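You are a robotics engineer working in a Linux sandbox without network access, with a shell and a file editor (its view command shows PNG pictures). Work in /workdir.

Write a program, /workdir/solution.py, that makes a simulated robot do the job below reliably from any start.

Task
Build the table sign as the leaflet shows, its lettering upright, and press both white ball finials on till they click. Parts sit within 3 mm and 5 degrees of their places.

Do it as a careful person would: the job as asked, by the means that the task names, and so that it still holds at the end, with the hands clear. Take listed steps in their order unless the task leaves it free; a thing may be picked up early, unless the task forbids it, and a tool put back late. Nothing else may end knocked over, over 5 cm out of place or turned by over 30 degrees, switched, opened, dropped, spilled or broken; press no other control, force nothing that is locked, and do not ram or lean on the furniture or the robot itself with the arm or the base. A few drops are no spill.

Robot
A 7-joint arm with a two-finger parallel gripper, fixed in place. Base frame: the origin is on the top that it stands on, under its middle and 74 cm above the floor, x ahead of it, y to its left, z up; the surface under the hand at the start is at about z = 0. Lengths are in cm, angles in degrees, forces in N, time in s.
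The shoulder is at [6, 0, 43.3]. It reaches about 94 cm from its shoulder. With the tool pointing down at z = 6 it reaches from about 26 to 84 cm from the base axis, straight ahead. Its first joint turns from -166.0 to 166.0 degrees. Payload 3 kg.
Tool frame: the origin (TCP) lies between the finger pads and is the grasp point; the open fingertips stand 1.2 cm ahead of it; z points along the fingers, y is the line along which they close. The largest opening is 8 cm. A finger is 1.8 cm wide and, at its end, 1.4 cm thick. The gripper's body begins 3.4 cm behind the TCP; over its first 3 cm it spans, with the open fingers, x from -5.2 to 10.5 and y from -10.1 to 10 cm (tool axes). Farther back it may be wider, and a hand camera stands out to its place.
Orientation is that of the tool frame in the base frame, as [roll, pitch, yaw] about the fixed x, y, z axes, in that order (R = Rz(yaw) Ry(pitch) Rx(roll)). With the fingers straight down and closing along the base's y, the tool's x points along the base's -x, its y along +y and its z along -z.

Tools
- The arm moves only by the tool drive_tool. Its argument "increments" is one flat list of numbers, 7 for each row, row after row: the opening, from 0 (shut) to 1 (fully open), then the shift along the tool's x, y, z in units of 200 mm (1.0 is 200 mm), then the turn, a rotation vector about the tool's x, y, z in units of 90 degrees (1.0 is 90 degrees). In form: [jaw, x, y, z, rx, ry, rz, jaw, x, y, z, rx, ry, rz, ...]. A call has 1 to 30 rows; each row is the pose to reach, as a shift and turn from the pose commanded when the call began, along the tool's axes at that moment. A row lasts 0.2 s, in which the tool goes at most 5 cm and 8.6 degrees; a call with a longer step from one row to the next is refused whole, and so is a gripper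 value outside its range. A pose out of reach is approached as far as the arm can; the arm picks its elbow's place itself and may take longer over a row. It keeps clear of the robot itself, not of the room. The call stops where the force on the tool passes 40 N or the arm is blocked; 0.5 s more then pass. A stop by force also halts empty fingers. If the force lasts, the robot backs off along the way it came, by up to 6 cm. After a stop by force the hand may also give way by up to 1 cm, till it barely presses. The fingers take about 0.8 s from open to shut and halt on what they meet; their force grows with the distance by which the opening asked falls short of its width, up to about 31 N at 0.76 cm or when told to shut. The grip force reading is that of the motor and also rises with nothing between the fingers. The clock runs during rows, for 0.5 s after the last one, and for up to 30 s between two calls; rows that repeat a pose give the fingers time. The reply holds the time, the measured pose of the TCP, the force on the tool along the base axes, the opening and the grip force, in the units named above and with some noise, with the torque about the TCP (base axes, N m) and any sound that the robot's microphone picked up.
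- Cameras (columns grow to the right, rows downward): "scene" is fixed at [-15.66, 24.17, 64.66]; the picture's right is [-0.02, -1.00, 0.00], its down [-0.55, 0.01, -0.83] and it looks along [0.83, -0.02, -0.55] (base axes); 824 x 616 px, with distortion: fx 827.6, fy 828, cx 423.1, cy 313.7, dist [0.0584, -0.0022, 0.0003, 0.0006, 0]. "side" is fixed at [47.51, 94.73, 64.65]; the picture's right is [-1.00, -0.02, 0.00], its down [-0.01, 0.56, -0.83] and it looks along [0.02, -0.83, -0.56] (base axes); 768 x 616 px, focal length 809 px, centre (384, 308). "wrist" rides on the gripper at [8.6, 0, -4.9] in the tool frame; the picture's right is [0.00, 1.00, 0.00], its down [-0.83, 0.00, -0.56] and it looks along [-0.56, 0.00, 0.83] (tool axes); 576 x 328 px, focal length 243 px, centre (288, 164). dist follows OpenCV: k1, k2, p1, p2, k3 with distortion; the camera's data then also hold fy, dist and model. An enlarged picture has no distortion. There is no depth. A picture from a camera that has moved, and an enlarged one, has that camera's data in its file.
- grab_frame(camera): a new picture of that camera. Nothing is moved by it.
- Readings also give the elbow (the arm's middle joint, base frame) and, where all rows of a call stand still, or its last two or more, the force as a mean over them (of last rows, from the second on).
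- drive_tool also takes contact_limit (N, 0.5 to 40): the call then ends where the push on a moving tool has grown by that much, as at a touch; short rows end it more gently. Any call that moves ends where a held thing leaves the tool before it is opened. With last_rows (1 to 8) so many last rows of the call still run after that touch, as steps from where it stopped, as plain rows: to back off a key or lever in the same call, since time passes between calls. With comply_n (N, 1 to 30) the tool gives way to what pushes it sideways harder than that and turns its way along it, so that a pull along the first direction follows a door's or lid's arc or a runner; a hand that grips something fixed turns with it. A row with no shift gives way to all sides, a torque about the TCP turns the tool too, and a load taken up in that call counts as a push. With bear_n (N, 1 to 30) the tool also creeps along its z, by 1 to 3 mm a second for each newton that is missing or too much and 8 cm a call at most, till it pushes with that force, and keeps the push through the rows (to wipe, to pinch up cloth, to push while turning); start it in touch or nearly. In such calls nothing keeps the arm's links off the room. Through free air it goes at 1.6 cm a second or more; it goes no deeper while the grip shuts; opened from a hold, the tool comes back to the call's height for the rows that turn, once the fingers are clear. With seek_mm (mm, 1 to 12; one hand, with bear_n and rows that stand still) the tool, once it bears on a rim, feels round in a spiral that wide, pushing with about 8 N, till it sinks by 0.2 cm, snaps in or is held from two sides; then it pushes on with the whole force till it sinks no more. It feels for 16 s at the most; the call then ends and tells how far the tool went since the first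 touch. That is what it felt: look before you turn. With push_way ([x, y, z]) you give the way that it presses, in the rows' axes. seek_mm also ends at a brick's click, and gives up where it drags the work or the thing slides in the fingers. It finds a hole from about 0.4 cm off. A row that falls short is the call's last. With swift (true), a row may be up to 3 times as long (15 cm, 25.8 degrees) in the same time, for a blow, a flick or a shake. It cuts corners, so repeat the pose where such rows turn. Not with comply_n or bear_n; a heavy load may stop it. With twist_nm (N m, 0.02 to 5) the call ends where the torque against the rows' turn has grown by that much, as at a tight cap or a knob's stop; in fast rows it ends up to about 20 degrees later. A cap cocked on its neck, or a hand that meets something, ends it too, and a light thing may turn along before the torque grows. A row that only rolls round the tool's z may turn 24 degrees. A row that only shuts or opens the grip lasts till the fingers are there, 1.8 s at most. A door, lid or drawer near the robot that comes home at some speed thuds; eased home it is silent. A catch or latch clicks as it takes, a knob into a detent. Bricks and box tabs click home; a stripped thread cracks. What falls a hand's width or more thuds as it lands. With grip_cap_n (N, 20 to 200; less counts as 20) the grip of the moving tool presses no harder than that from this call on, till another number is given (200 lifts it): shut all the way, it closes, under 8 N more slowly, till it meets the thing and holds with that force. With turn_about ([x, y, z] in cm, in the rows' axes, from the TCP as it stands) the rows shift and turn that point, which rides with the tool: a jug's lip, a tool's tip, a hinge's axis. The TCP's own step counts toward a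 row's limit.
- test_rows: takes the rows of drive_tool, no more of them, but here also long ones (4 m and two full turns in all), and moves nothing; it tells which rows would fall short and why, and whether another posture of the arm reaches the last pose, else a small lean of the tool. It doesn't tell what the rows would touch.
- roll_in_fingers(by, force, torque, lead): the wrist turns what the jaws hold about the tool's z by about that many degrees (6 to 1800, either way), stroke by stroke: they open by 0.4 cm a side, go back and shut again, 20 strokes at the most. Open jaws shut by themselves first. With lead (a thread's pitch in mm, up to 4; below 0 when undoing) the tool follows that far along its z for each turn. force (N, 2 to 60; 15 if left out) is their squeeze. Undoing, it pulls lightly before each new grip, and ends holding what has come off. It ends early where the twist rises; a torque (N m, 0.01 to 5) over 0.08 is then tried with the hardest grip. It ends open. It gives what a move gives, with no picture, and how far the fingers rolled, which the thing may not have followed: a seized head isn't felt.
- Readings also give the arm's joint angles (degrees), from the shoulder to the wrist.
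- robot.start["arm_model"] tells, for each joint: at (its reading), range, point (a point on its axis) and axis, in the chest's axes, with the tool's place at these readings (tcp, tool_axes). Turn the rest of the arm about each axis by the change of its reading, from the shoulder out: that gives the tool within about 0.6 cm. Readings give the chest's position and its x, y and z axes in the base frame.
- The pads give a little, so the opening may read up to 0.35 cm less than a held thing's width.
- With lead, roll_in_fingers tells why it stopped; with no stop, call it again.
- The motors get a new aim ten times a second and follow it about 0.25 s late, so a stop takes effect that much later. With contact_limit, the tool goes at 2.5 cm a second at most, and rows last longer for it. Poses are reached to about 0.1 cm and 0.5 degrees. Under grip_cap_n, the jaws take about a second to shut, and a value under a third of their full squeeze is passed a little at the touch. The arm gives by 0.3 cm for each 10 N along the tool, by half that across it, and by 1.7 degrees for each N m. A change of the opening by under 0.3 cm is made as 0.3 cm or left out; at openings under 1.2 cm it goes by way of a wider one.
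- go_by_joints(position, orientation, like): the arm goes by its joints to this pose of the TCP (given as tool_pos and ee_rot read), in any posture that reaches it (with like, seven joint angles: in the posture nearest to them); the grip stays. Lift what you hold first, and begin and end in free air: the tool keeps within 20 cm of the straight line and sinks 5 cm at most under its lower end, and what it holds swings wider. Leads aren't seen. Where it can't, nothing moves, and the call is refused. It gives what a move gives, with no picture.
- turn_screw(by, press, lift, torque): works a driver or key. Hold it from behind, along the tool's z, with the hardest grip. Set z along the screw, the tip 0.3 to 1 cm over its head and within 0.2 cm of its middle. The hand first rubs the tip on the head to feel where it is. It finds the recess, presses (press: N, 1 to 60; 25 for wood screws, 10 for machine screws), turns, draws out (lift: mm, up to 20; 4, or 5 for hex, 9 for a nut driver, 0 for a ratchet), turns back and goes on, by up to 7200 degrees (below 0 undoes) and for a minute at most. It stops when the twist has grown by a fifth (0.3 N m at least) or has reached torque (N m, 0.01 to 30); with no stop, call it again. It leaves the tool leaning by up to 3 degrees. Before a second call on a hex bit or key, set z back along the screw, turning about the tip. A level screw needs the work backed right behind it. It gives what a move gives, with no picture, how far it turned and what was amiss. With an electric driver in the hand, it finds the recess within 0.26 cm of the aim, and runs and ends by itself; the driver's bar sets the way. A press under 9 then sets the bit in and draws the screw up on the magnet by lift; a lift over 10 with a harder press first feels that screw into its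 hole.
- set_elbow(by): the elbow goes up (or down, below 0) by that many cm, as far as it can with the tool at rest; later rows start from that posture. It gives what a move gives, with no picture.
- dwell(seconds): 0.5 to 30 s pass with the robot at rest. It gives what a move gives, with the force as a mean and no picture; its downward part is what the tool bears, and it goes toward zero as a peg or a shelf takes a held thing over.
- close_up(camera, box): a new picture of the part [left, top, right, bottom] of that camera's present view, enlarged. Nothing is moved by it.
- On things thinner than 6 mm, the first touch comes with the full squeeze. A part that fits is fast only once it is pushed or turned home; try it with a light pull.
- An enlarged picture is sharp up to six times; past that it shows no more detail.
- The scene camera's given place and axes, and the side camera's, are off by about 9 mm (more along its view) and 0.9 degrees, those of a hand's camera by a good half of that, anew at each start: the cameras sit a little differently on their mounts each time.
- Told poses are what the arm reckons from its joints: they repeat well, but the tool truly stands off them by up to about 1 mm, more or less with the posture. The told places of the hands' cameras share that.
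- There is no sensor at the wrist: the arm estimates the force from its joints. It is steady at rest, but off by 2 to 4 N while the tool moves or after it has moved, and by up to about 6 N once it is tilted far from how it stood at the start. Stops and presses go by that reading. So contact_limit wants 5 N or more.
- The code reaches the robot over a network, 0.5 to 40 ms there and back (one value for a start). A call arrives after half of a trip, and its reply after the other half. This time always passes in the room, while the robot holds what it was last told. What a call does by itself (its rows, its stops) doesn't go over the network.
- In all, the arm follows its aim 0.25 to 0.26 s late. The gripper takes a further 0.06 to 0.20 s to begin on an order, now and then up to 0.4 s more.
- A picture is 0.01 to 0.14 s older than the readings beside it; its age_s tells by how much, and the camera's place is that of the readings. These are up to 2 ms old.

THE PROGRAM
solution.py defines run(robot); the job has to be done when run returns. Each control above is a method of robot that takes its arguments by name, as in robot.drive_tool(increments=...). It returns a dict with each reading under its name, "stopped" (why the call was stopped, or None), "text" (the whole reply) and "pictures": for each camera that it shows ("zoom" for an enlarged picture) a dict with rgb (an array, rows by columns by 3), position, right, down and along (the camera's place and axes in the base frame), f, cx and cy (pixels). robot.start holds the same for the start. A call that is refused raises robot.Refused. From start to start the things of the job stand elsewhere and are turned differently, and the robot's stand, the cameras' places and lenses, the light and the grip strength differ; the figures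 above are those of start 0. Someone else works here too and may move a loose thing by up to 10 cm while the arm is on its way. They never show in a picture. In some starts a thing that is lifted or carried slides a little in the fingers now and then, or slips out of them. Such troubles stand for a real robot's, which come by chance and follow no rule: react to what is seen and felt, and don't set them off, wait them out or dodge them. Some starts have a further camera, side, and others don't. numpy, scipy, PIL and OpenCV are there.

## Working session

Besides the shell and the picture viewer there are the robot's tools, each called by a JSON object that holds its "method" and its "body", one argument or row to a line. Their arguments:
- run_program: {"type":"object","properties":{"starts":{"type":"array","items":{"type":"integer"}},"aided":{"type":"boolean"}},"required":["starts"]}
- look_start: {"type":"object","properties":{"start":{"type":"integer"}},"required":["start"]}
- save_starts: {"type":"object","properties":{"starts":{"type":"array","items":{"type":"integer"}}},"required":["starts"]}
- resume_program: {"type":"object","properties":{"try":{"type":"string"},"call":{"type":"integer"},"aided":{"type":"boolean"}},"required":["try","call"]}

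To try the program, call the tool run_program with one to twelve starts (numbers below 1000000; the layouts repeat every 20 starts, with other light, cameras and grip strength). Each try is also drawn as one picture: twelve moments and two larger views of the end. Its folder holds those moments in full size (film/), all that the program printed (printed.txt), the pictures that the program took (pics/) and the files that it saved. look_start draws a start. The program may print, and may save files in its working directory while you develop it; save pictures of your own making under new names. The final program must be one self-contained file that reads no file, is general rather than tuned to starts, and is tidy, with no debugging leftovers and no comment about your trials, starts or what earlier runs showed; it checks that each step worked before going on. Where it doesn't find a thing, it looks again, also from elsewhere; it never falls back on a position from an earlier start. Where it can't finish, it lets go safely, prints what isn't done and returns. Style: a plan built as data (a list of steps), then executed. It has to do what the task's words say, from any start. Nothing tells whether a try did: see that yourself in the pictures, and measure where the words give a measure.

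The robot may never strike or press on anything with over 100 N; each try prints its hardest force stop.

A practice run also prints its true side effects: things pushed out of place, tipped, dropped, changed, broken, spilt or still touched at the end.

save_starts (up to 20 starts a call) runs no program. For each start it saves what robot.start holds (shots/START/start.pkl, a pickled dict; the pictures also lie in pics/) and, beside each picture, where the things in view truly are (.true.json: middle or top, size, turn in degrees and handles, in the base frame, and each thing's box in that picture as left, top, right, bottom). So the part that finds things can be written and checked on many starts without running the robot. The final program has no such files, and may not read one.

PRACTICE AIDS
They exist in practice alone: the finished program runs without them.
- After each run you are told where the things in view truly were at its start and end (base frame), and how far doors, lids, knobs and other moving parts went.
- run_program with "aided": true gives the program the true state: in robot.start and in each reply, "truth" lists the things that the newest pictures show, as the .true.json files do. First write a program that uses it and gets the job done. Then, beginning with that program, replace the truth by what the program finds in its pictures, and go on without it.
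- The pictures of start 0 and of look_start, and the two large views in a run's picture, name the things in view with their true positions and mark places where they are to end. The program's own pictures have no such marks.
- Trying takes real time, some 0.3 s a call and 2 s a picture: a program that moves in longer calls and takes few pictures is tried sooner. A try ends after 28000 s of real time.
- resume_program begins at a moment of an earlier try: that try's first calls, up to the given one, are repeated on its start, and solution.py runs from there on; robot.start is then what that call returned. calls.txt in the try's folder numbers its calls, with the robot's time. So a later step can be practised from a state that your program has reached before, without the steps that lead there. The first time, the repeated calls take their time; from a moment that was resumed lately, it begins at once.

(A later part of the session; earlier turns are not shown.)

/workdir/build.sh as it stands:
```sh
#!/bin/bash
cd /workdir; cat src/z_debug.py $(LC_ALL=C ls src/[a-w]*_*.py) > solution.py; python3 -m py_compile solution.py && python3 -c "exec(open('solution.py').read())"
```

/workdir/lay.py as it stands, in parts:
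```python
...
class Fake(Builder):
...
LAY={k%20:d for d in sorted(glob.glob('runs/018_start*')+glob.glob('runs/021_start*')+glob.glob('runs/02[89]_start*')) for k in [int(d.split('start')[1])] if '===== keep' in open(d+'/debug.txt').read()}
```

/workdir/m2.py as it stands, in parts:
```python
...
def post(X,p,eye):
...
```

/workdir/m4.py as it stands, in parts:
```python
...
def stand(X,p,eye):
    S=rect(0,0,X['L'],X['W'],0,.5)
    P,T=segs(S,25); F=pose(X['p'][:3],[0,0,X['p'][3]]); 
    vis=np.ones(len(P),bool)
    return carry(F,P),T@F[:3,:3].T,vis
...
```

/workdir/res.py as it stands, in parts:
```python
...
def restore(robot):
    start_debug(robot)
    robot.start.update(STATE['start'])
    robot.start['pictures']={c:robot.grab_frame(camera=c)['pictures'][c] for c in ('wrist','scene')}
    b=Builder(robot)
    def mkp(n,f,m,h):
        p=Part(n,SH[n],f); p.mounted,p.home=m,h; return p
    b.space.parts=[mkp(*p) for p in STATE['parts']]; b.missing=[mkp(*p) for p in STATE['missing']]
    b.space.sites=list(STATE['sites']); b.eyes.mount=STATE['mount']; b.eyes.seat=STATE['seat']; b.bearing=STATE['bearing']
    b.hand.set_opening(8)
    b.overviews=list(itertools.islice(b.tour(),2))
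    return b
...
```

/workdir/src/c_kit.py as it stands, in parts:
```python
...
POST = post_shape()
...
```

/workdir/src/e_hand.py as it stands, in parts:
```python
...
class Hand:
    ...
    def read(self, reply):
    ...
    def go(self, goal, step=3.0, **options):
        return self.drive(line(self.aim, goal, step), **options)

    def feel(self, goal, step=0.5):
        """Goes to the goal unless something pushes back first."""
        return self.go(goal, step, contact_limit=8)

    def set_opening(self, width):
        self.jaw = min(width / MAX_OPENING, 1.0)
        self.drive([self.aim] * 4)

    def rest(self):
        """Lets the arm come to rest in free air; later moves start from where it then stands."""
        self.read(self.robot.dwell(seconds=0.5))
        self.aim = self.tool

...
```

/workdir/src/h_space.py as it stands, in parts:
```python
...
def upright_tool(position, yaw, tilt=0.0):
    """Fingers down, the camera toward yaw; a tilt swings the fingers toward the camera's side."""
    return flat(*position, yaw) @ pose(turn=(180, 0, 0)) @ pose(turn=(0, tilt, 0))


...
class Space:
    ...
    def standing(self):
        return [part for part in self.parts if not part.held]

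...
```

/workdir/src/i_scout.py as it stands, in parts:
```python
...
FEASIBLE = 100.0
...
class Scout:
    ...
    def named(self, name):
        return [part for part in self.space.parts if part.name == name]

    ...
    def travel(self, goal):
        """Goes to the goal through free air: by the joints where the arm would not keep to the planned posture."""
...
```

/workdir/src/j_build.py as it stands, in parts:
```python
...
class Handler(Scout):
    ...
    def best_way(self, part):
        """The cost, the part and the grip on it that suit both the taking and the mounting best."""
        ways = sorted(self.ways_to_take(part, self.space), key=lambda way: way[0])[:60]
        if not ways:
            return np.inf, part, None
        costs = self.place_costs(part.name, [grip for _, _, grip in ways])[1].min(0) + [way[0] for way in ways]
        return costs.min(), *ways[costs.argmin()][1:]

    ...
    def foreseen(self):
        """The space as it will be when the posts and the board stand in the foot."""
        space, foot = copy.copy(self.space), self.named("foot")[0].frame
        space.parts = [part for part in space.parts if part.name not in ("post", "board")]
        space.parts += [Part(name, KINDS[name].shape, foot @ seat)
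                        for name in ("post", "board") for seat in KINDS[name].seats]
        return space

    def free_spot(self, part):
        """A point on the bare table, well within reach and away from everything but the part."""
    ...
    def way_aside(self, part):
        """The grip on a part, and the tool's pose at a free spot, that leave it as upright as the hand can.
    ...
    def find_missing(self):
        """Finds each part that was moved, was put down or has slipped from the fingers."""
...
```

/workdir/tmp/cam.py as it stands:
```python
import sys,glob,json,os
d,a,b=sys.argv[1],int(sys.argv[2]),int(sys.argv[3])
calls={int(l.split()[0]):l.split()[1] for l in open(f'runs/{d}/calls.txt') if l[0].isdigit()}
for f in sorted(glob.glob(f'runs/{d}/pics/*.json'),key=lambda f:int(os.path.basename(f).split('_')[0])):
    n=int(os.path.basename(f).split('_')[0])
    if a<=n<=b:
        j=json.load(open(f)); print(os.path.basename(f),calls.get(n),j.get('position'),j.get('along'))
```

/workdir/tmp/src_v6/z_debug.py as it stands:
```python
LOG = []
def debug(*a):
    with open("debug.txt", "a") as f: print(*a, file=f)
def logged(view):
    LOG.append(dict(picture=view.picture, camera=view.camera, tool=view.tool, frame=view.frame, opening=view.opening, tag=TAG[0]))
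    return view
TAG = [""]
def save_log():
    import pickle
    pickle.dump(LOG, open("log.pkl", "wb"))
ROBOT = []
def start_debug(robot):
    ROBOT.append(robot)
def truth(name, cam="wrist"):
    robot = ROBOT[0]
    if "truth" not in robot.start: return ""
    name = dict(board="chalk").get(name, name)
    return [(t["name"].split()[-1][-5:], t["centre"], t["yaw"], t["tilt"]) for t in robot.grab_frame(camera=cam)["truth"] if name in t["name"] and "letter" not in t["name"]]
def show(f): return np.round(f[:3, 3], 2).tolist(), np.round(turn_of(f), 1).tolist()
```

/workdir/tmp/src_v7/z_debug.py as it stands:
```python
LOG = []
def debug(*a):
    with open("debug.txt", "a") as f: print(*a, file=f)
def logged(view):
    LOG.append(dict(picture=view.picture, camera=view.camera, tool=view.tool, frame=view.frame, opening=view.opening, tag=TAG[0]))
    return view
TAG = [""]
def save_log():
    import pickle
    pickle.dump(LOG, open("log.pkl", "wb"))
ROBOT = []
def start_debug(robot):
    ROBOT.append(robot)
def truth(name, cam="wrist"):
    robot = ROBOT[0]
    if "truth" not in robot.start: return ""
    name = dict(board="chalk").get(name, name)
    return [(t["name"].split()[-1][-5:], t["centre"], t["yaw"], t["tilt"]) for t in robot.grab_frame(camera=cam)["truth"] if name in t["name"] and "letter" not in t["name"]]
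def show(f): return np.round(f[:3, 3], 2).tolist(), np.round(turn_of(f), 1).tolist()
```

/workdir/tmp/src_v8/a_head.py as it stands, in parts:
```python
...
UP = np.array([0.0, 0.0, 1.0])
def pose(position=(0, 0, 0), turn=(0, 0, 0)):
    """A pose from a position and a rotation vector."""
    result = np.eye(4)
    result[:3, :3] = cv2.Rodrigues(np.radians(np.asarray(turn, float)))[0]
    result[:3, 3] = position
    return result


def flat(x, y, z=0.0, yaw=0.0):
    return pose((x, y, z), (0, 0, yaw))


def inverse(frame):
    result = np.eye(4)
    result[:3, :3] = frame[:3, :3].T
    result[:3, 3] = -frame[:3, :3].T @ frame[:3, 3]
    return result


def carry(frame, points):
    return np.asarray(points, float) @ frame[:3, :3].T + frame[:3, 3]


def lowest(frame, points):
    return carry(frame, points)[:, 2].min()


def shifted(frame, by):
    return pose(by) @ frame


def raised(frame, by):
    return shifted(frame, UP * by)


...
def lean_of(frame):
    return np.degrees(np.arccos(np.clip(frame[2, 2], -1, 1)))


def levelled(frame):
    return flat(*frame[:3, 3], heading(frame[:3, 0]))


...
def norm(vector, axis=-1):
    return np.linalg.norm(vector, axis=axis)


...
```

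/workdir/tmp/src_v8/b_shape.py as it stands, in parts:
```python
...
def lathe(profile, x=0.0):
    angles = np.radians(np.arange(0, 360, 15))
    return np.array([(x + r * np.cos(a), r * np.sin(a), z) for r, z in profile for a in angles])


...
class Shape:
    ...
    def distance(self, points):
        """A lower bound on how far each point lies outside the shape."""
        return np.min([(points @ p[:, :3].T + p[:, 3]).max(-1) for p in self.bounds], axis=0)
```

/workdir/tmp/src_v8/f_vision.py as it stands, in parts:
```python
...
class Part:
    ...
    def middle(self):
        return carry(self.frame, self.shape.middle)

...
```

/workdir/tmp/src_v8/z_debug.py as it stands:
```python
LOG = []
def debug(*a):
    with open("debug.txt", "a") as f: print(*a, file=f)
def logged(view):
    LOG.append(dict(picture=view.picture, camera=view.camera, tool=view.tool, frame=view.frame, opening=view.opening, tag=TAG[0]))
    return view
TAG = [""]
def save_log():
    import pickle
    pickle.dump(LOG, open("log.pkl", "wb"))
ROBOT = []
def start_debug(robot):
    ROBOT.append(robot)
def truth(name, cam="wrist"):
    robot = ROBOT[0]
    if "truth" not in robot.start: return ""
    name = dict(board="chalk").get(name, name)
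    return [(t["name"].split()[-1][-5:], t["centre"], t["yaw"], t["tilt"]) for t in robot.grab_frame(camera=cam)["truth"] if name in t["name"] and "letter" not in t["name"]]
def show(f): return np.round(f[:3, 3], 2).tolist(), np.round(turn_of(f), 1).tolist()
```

```bash
cd /workdir && sed -i "s/b.eyes.mount=STATE\['mount'\]; b.eyes.seat=STATE\['seat'\]/b.eyes.seat=STATE['mount']@STATE['seat']/" res.py && for k in 0 1 2 5 6 7 8 9 10 12; do echo "$k: $(grep -m1 -n 'dwell' <(awk -v t=$(grep -B40 -m1 DROPPED runs/022_start$k/debug.txt | grep '^   t' | tail -1 | awk '{print $2}') '$2>t' runs/022_start$k/calls.txt)) $(grep -c DROPPED runs/022_start$k/debug.txt)"; done; cat > tmp/y7.py <<'EOF'

def run(robot):
    b = restore(robot); hand = b.hand
    b.find_missing()
    board = b.named("board")[0]
    debug("BOARD", show(board.frame), truth("board"))
    top = board.middle() + UP * 0.18
    tools = [upright_tool(top, yaw) @ pose(-1.2 * UP) for yaw in range(0, 360, 15)]
    costs = b.space.costs([[raised(t, 6), raised(t, 0.5)] for t in tools], 4, board)
    tool = tools[costs.argmin()]
    debug("costs", costs.round())
    hand.set_opening(4)
    b.travel(raised(tool, 6))
    hand.go(raised(tool, 1.5)); hand.rest()
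    hand.feel(raised(tool, -1), 0.2); hand.rest()
    debug("pressed", truth("board"))
    for way in ((-4, -2, 0), (-4, -2, 0)):
        hand.go(shifted(hand.aim, way), 0.5, bear_n=6); hand.rest()
        debug("dragged", way, truth("board"))
    hand.go(hand.aim @ pose(turn=(0, 0, 40)), 1.0, bear_n=6); hand.rest()
    debug("turned", truth("board"))
    hand.go(raised(hand.aim, 6)); hand.rest()
    debug("off", truth("board"))
    save_log()
EOF
python3 res.py 022_start5 tmp/y7.py; awk '$2>238 && $2<247' runs/022_start5/calls.txt
```

```text
0: 1:173 227.0 s dwell 1
1: 1:237 328.6 s dwell 1
2: 1:209 272.3 s dwell 1
5: 1:173 242.7 s dwell 1
6: 1:232 335.1 s dwell 1
7: 1:181 243.6 s dwell 1
8: 1:286 381.2 s dwell 1
9: 1:187 253.3 s dwell 1
10: 1:203 262.9 s dwell 1
12: 1:181 252.0 s dwell 1
171 239.1 s drive_tool
172 240.6 s drive_tool
173 242.7 s dwell
174 242.7 s grab_frame
175 244.1 s dwell
176 246.4 s drive_tool
```

{"method": "resume_program", "body": {
  "try": "022_start5",
  "call": 175,
  "aided": true
}}

```text
start 5: the program ran to its end; ended at 372 s after 88 calls; force stops 0; side effects: none; picture: runs/050_start5/film.png
truly, at the start (base frame, cm): terrazzo sign foot middle [15.5, 56.9, 1.6], turned -144.0 degrees; grooved post middle [20.3, 77.5, 8.0], turned 0.0 degrees; grooved post middle [26.7, 77.5, 8.0], turned 0.0 degrees; treats chalkboard middle [32.5, 42.0, 7.2], turned -90.0 degrees; white ball finial middle [19.1, 69.6, 1.1], turned 70.0 degrees; white ball finial middle [24.7, 30.8, 1.1], turned -38.0 degrees; yellow letter block middle [18.5, 19.5, 1.5], turned 0.0 degrees
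truly, at the end (base frame, cm): terrazzo sign foot middle [15.5, 56.9, 1.6], turned -144.0 degrees; grooved post middle [20.9, 60.8, 8.7], turned 36.0 degrees; grooved post middle [10.2, 53.0, 8.7], turned -144.0 degrees; treats chalkboard middle [15.8, 42.5, 0.2], turned -116.0 degrees; white ball finial middle [19.1, 69.6, 1.1], turned 70.0 degrees; white ball finial middle [24.7, 30.8, 1.1], turned -38.0 degrees; yellow letter block middle [18.5, 19.5, 1.5], turned 0.0 degrees; pink letter block middle [25.3, 19.0, 1.5], turned -90.0 degrees; purple letter block middle [19.0, 13.2, 1.5], turned -90.0 degrees; red letter block middle [25.7, 13.0, 1.5], turned 90.0 degrees; maple stamp mount middle [22.0, -1.0, 1.6], turned -90.0 degrees
```

```bash
cd /workdir; sed -n '/^BOARD/,$p' runs/050_start5/debug.txt | cut -c1-260
```

```text
BOARD ([22.25, 46.08, 0.18], [62.4, -79.0, -79.0]) [('board', [22.3, 46.1, 0.2], -103.0, 90)]
costs [1006. 1006. 1006. 1006. 1006. 1007. 1013. 1027. 1030. 1013. 1007. 1006.
 1006. 1006. 1006. 1006. 1006. 1006. 1006. 1006. 1006. 1006. 1006. 1006.]
   t 347.0 p [2.35, 45.82, 30.57] F [0.5, -1.9, -0.3] w 4.0 q [102, -4, -6, 143, -10, 41, 103] 
route level 20 lack -0.3 gap 2.6 [[71.0, 35.0, -0.0, 134.0, -0.0, 11.0, 86.0]]
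   t 349.5 p [22.32, 46.11, 21.53] F [0.4, -1.1, -0.2] w 4.0 q [84, 13, -12, 140, 6, 28, 81] 
   t 350.5 p [22.29, 46.07, 21.48] F [0.6, -1.7, 0.0] w 4.0 q [84, 13, -12, 140, 5, 28, 81] 
   t 352.2 p [22.17, 46.15, 7.61] F [1.5, -0.8, -0.1] w 4.0 q [79, 35, -6, 134, 16, 12, 74] 
   t 353.3 p [22.21, 46.13, 7.58] F [1.3, -0.2, 0.3] w 4.0 q [79, 35, -6, 134, 16, 11, 74] 
   t 354.0 p [22.29, 46.05, 7.56] F [0.9, -1.2, 0.6] w 4.0 q [78, 35, -5, 134, 16, 11, 73] 
   t 355.1 p [22.27, 46.06, 7.55] F [0.8, -1.3, 0.5] w 4.0 q [78, 35, -5, 134, 16, 11, 73] 
   t 356.0 p [22.21, 46.09, 3.11] F [1.3, -1.9, -0.1] w 4.0 q [76, 43, -3, 130, 17, 7, 72] 
   t 357.0 p [22.21, 46.07, 3.12] F [1.3, -1.4, 0.0] w 4.0 q [76, 43, -3, 130, 17, 7, 72] 
   t 359.6 p [22.23, 46.12, 1.6] F [1.2, -0.9, 1.4] w 3.98 q [76, 45, -3, 129, 17, 6, 72] ["stopped in row 10: the force on the tool changed by as much as was asked; the commanded pose now lies on the row's line, as far along as the tool got"]
   t 360.6 p [22.23, 46.12, 1.6] F [1.2, -0.5, 0.9] w 4.0 q [76, 45, -3, 129, 17, 6, 72] 
pressed [('board', [22.3, 46.1, 0.2], -103.0, 90)]
   t 363.0 p [18.41, 44.16, 1.58] F [4.9, 0.3, 7.6] w 3.98 q [79, 44, -1, 134, 19, 2, 74] 
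   t 364.1 p [18.41, 44.16, 1.58] F [4.9, 0.7, 7.6] w 3.98 q [79, 44, -1, 134, 19, 2, 74] 
dragged (-4, -2, 0) [('board', [18.8, 44.5, 0.2], -104.0, 90)]
   t 366.5 p [14.39, 42.12, 1.57] F [4.9, 0.2, 5.9] w 3.98 q [82, 43, 1, 139, 21, -2, 77] 
   t 367.5 p [14.38, 42.12, 1.57] F [4.7, 0.3, 5.9] w 3.98 q [82, 43, 1, 139, 21, -2, 77] 
dragged (-4, -2, 0) [('board', [15.6, 42.7, 0.2], -109.0, 90)]
   t 369.3 p [14.25, 42.11, 1.58] F [0.8, 0.3, 5.4] w 4.0 q [86, 43, 0, 137, 40, 0, 101] 
   t 370.3 p [14.25, 42.11, 1.58] F [0.8, 0.4, 5.6] w 4.0 q [86, 43, 0, 137, 40, 0, 101] 
turned [('board', [15.8, 42.5, 0.2], -116.0, 90)]
   t 371.3 p [14.24, 42.08, 7.39] F [0.5, 1.1, 0.8] w 4.0 q [96, 33, -9, 142, 42, 7, 101] 
   t 372.4 p [14.24, 42.08, 7.4] F [0.6, 0.7, 0.9] w 4.0 q [96, 33, -9, 142, 43, 7, 101] 
off [('board', [15.8, 42.5, 0.2], -116.0, 90)]
```

View /workdir/runs/048_start589/film.png

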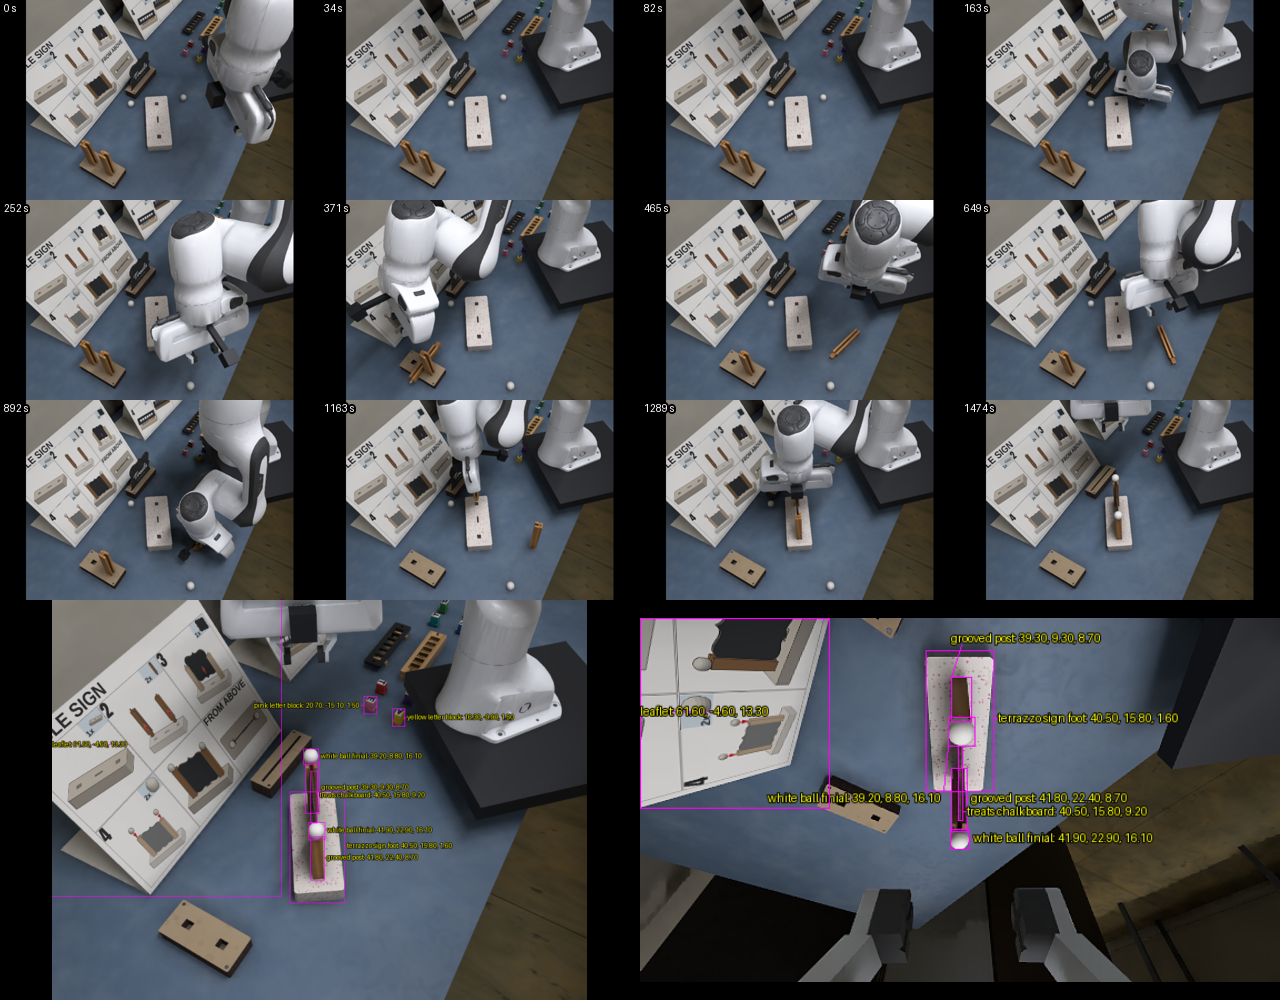

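```bash
cd /workdir && python3 tmp/cam.py 048_start589 85 660 | awk '{n=$1; gsub(/.json/,"",n); printf "%s@%s(%.0f,%.0f,%.0f) ", n,$2,substr($3,2),$4,$5}' | fold -w 3000
```

```text
094_zoom@175.4(26,2,15) 103_zoom@192.1(25,2,14) 124_wrist@220.5(31,31,50) 125_zoom@221.5(31,31,50) 133_zoom@257.7(64,30,34) 141_zoom@266.4(10,29,34) 148_zoom@275.7(35,48,34) 157_zoom@286.2(58,30,25) 158_zoom@287.2(58,30,25) 167_zoom@299.0(58,31,24) 168_zoom@299.0(58,31,24) 169_zoom@304.7(58,31,24) 184_wrist@326.3(38,1,34) 192_wrist@336.2(68,31,34) 201_wrist@379.9(30,42,34) 208_zoom@387.5(33,26,34) 216_zoom@400.6(63,10,34) 223_zoom@411.5(67,29,34) 232_zoom@423.6(50,17,12) 241_zoom@437.7(50,18,11) 242_zoom@437.7(50,18,11) 243_zoom@441.7(50,18,11) 263_zoom@480.8(56,28,34) 272_zoom@488.6(13,39,34) 279_zoom@505.7(23,20,34) 288_zoom@519.3(20,23,15) 296_zoom@529.1(19,23,14) 297_zoom@529.9(19,23,14) 316_zoom@566.5(55,18,34) 325_zoom@582.7(13,39,34) 332_zoom@592.6(23,20,34) 341_zoom@604.3(20,23,15) 349_zoom@618.5(20,23,14) 350_zoom@637.7(20,23,14) 369_zoom@672.3(50,9,34) 376_zoom@685.2(10,34,34) 385_zoom@697.6(37,44,34) 396_zoom@714.9(28,29,15) 404_zoom@727.7(28,29,14) 405_zoom@728.7(28,29,14) 425_zoom@772.8(50,36,34) 436_zoom@787.6(16,37,34) 447_zoom@804.5(39,7,34) 454_wrist@845.5(53,37,34) 463_wrist@855.3(14,39,34) 470_wrist@861.1(26,19,34) 477_zoom@874.6(48,14,34) 484_zoom@884.3(35,49,34) 493_zoom@900.6(14,18,34) 503_zoom@915.7(31,29,9) 511_zoom@925.6(31,29,8) 512_zoom@926.3(31,29,8) 513_zoom@927.3(31,29,8) 542_zoom@980.8(54,25,34) 550_zoom@995.5(12,37,34) 557_zoom@1001.7(21,18,34) 566_zoom@1035.4(19,22,15) 574_zoom@1048.0(19,22,14) 575_zoom@1050.1(19,22,14) 593_zoom@1077.6(55,18,34) 602_zoom@1091.5(10,34,34) 610_zoom@1104.0(37,44,34) 618_zoom@1125.2(27,13,9) 627_zoom@1136.8(27,13,8) 628_zoom@1139.2(27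,13,8) 629_zoom@1140.2(27,13,8) 648_zoom@1164.1(48,21,34) 657_zoom@1170.7(14,39,34) 
```

```bash
cd /workdir && cat off.py | head -20; cat > tmp/stand.py <<'EOF'
exec(open('lay.py').read())
import sys,time
from multiprocessing import Pool
def debug(*a): pass
def mk(k):
    b=Fake(LAY[k]); rack=b.named('rack')[0].frame
    rack = rack @ flat(0, 0, 0, 180 * (carry(inverse(rack), b.arm.base)[0] > 0))
    def bare(points):
        q=carry(inverse(rack),points); return ((q[...,0]>-29)&(q[...,0]<44)&(q[...,1]<24)&(q[...,1]>-50))[None]
    b.bare=bare; b.space.walls=[np.r_[rack[:2,0],-rack[:2,0]@rack[:2,3]-43]]
    return b,rack
def job(k):
    b,rack=mk(k); post=b.named('post')[0]; rnd=np.random.default_rng(k); out=[]
    spot=b.free_spot(post)
    for t in range(4):
        post.frame=flat(*spot[:2],0.9+0.2*(t%2),rnd.uniform(0,360))@pose(turn=(0,90,0))@flat(0,0,-7,90*(t%2==0)+180*(t//2))
        n=0; res=[]
        while n<4:
            try: grip,tool=b.way_aside(post)
            except Trouble: res.append('X'); break
            place=tool@inverse(grip); n+=1
            place=levelled(place) if lean_of(place)<15 else place
            post.frame=shifted(place,(tool[:3,3]-carry(place,POST.middle))*(1,1,0)-UP*lowest(place,POST.corners))
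            if lean_of(place)<15:
                c=b.best_way(post)[0]; res.append('U%d'%min(c,999))
                if c<2*FEASIBLE: break
            else: res.append('L')
        out.append('-'.join(res))
    return k,spot.round()[:2],round(norm(spot)),out
if __name__=='__main__':
    with Pool(4) as p:
        for r in p.imap(job,sorted(LAY)): print(*r,flush=True)
EOF
nproc; ./build.sh; OMP_NUM_THREADS=1 timeout 560 python3 tmp/stand.py
```

```text
import glob,pickle,os
_src=''.join(open(f).read() for f in ['src/z_debug.py']+sorted(glob.glob('src/[a-w]*_*.py')))
exec(compile(_src,'all','exec'))
def debug(*a): pass
from scipy.optimize import least_squares
from mont import mont
RUNS=['006_start5']+['007_start%d'%k for k in (0,2,3,8,9,10,11,18,27)]
def load(r): return pickle.load(open(f'runs/{r}/log.pkl','rb'))
def mk(l,mount=None,seat=None):
    fr=l['frame'] if mount is None or l['camera']!='wrist' else l['tool']@mount@seat
    v=View(l['picture'],fr,l['tool'],l['opening']); v.camera=l['camera']; return v
def draw(view,parts,blockers=(),gain=1.5,im=None,col=(0,255,0)):
    if im is None: im=cv2.convertScaleAbs(view.rgb[...,::-1].copy(),alpha=gain)
    px=trace(parts,np.eye(4),np.zeros(3),view,blockers)[0]
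    for u in px: im[int(u[1]),int(u[0])]=col; im[int(u[1]),int(u[0])-1]=col
    return im
np.set_printoptions(suppress=True,linewidth=200,precision=3)
2
0 [35. 29.] 45 ['U4', 'U4', 'U4', 'U4']
1 [44. 41.] 60 ['X', 'U3', 'L-L-L-L', 'U4']
2 [ 44. -33.] 55 ['U5', 'U7', 'L-U6', 'U6']
3 [ 7. 53.] 53 ['U4', 'U4', 'U4', 'U4']
4 [54. 39.] 67 ['U4', 'U4', 'U4', 'U4']
5 [19. 42.] 46 ['U4', 'U4', 'U4', 'U4']
6 [ 7. 50.] 51 ['L-L-L-L', 'L-L-L-L', 'L-L-L-L', 'L-L-L-L']
7 [ 18. -39.] 43 ['U5', 'U4', 'U4', 'U6']
8 [40. 36.] 54 ['X', 'X', 'X', 'L-L-L-L']
9 [54. 14.] 56 ['U4', 'U4', 'U5', 'U4']
10 [ 0. 53.] 53 ['U4', 'U6', 'U4', 'X']
11 [19. 55.] 58 ['U3', 'U3', 'U3', 'U3']
12 [ 2. 41.] 41 ['U4', 'U4', 'U4', 'U4']
13 [ 1. 41.] 41 ['U4', 'U4', 'U4', 'U4']
14 [12. 62.] 63 ['U4', 'U4', 'U4', 'U4']
15 [ 4. 59.] 59 ['U5', 'U5', 'L-L-L-L', 'U5']
```

```bash
cd /workdir && cat > tmp/stand2.py <<'EOF'
exec(open('tmp/stand.py').read().split('def job')[0])
def job(k):
    b,rack=mk(k); post=b.named('post')[0]; self=b
    ways = list(itertools.product(range(32, 72, 4), self.bearing + np.arange(-60, 61, 6)))
    points = np.array([self.arm.base + flat(0, 0, 0, bearing)[:3, 0] * radius for radius, bearing in ways])
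    fence = self.space.fence()
    gaps = [other.shape.distance(carry(inverse(other.frame), points + 2 * UP)) for other in self.space.standing() + self.foreseen().standing() if other is not post]
    gaps = np.min([*gaps, -(points[:, :2] @ fence[:, :2].T + fence[:, 2]).max(1)], axis=0)
    bare = self.bare(points[:, None] + lathe([(radius, 0) for radius in (2, 5, 8, 11)])).mean(2).max(0)
    merit = 2 * np.minimum(gaps, 16) + 60 * bare - np.abs(norm(points - self.arm.base) - 50) / 4
    out=[]
    for _ in range(7):
        i=merit.argmax(); p=points[i]; m=merit[i]; merit[norm(points-p)<6]=-99
        tools=[upright_tool(p+UP*10.1,yaw,t) for yaw in range(0,360,30) for t in (-90,90)]
        c=b.space.costs([[raised(t,6),t] for t in tools],4.2,post).reshape(-1,2).min(0)
        out.append('%s m%d g%d %d/%d'%(carry(inverse(rack),p)[:2].round().astype(int),m,gaps[i],*np.minimum(c,999)))
    return k,' | '.join(out)
if __name__=='__main__':
    with Pool(2) as p:
        for r in p.imap(job,sorted(LAY)): print(*r,flush=True)
EOF
OMP_NUM_THREADS=1 timeout 560 python3 tmp/stand2.py
```

```text
0 [-21 -33] m79 g12 514/8 | [-20 -41] m74 g12 514/4 | [-15  -6] m70 g7 523/523 | [-12 -30] m70 g6 518/6 | [-21 -25] m70 g7 514/16 | [ -1 -38] m69 g6 515/2 | [  9 -20] m67 g4 531/514
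1 [ -7 -37] m77 g11 514/3 | [-19 -17] m74 g8 515/15 | [-14  -8] m73 g8 515/39 | [-14 -20] m72 g6 517/37 | [-17 -36] m70 g7 514/5 | [ -1 -39] m70 g7 514/2 | [ -9 -24] m69 g5 514/511
2 [-17  -4] m79 g10 517/515 | [  9 -17] m79 g9 517/514 | [-23 -11] m74 g12 515/513 | [  8 -10] m74 g7 523/526 | [ 19 -39] m71 g6 537/537 | [  4 -22] m70 g6 516/514 | [ 16 -24] m69 g5 518/516
3 [-15 -19] m82 g11 514/6 | [-10 -15] m82 g11 515/512 | [-19 -28] m80 g12 514/3 | [ 22 -33] m76 g8 522/518 | [ -4 -12] m76 g8 515/7 | [-15 -11] m74 g8 515/12 | [ 22 -39] m73 g8 521/519
4 [ -7 -14] m78 g10 527/519 | [-14 -13] m77 g9 515/5 | [ -1 -16] m75 g9 523/521 | [  5 -18] m73 g8 524/1 | [ 19 -38] m72 g6 541/542 | [-16 -41] m71 g9 514/3 | [  1 -25] m71 g5 519/0
5 [ -7 -39] m77 g10 514/2 | [-15 -41] m77 g12 514/512 | [-24 -38] m72 g12 514/2 | [  0 -33] m72 g6 518/31 | [ 18 -34] m72 g6 530/527 | [-13  -9] m71 g8 516/517 | [ 12 -21] m71 g7 555/513
6 [-14  -6] m75 g7 518/519 | [-19 -10] m75 g8 515/513 | [-23 -18] m73 g11 516/514 | [ 17 -24] m72 g6 517/515 | [ 16 -17] m71 g5 528/525 | [-19 -26] m71 g8 514/513 | [ 20 -34] m70 g5 530/529
7 [-18 -34] m86 g15 514/6 | [ -7 -30] m84 g13 514/2 | [-11 -37] m77 g10 514/0 | [-25 -32] m75 g16 514/0 | [ -2 -38] m74 g8 515/2 | [ -3 -23] m74 g7 519/6 | [  0 -29] m73 g7 518/3
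8 [-17  -5] m76 g8 516/513 | [ 21 -35] m72 g7 575/563 | [  1 -12] m71 g6 517/516 | [-12  -1] m70 g5 527/532 | [-21 -10] m68 g8 518/515 | [-20 -22] m68 g8 515/512 | [2 9] m68 g5 554/563
9 [-17  -6] m77 g9 516/8 | [  4 -12] m77 g8 521/518 | [  6 -18] m71 g6 518/514 | [-18 -26] m70 g7 514/509 | [-6 -8] m69 g4 522/520 | [-22 -10] m68 g8 516/46 | [-11  -3] m67 g4 527/38
10 [-13 -10] m75 g7 515/514 | [  9 -15] m74 g7 519/510 | [ 29 -32] m74 g7 575/572 | [-18  -7] m73 g8 521/521 | [ -2 -12] m72 g6 519/514 | [ 20 -39] m72 g7 531/530 | [ 29 -39] m71 g5 568/568
11 [  9 -16] m80 g11 527/7 | [  2 -18] m80 g10 516/3 | [ -4 -21] m78 g9 515/2 | [ -3 -38] m76 g9 514/1 | [-20 -21] m76 g9 514/2 | [-18 -37] m74 g8 514/2 | [ -1 -30] m74 g7 514/1
12 [-15 -33] m88 g15 514/3 | [ -7 -33] m84 g13 514/2 | [-23 -34] m77 g14 514/2 | [ -1 -26] m74 g7 517/2 | [-16 -25] m74 g7 514/512 | [  7 -20] m73 g7 521/33 | [ 27 -39] m71 g6 553/557
13 [-17 -33] m85 g13 514/4 | [-18 -25] m75 g8 514/511 | [ 19 -36] m73 g7 539/535 | [-13  -8] m72 g7 519/37 | [ 17 -30] m72 g6 534/516 | [ -8 -25] m71 g6 514/14 | [-13 -40] m71 g8 514/6
14 [ -2 -14] m79 g11 515/17 | [ -9 -14] m78 g11 515/510 | [-16 -10] m78 g11 517/8 | [  5 -16] m77 g10 528/1 | [ 11 -18] m76 g10 532/2 | [ -9 -22] m71 g6 515/8 | [ 18 -40] m70 g6 531/535
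15 [-15  -2] m74 g8 534/41 | [-18 -27] m73 g8 514/511 | [-10 -30] m72 g8 514/507 | [ -3 -28] m72 g7 514/9 | [-21  -7] m70 g7 519/521 | [ 19 -38] m68 g5 541/540 | [ 10 -20] m68 g4 534/512
16 [-16 -37] m80 g11 514/4 | [-21 -29] m78 g11 514/4 | [ -5 -37] m77 g10 514/3 | [-17 -21] m76 g8 514/28 | [ 20 -37] m73 g7 531/526 | [-23 -38] m70 g10 514/0 | [ -3 -29] m69 g5 514/4
17 [-14 -36] m81 g12 514/6 | [ -5 -25] m74 g7 517/12 | [  1 -22] m73 g7 519/21 | [ 18 -35] m72 g6 531/534 | [-22 -38] m72 g11 514/0 | [ -7 -37] m72 g8 514/1 | [  3 -15] m70 g6 527/514
18 [-18 -32] m76 g10 514/512 | [-16  -8] m73 g8 515/516 | [ 19 -36] m72 g7 534/532 | [-11 -36] m72 g8 514/512 | [ 18 -30] m72 g6 530/525 | [-24 -25] m70 g10 514/511 | [ -1 -38] m69 g6 514/512
19 [  3 -18] m79 g9 519/511 | [ -2 -12] m75 g8 516/8 | [-14  -7] m73 g8 517/514 | [-21 -32] m72 g9 514/511 | [ 13 -22] m72 g6 520/3 | [  5 -10] m71 g6 528/519 | [  9 -16] m70 g6 521/515
```

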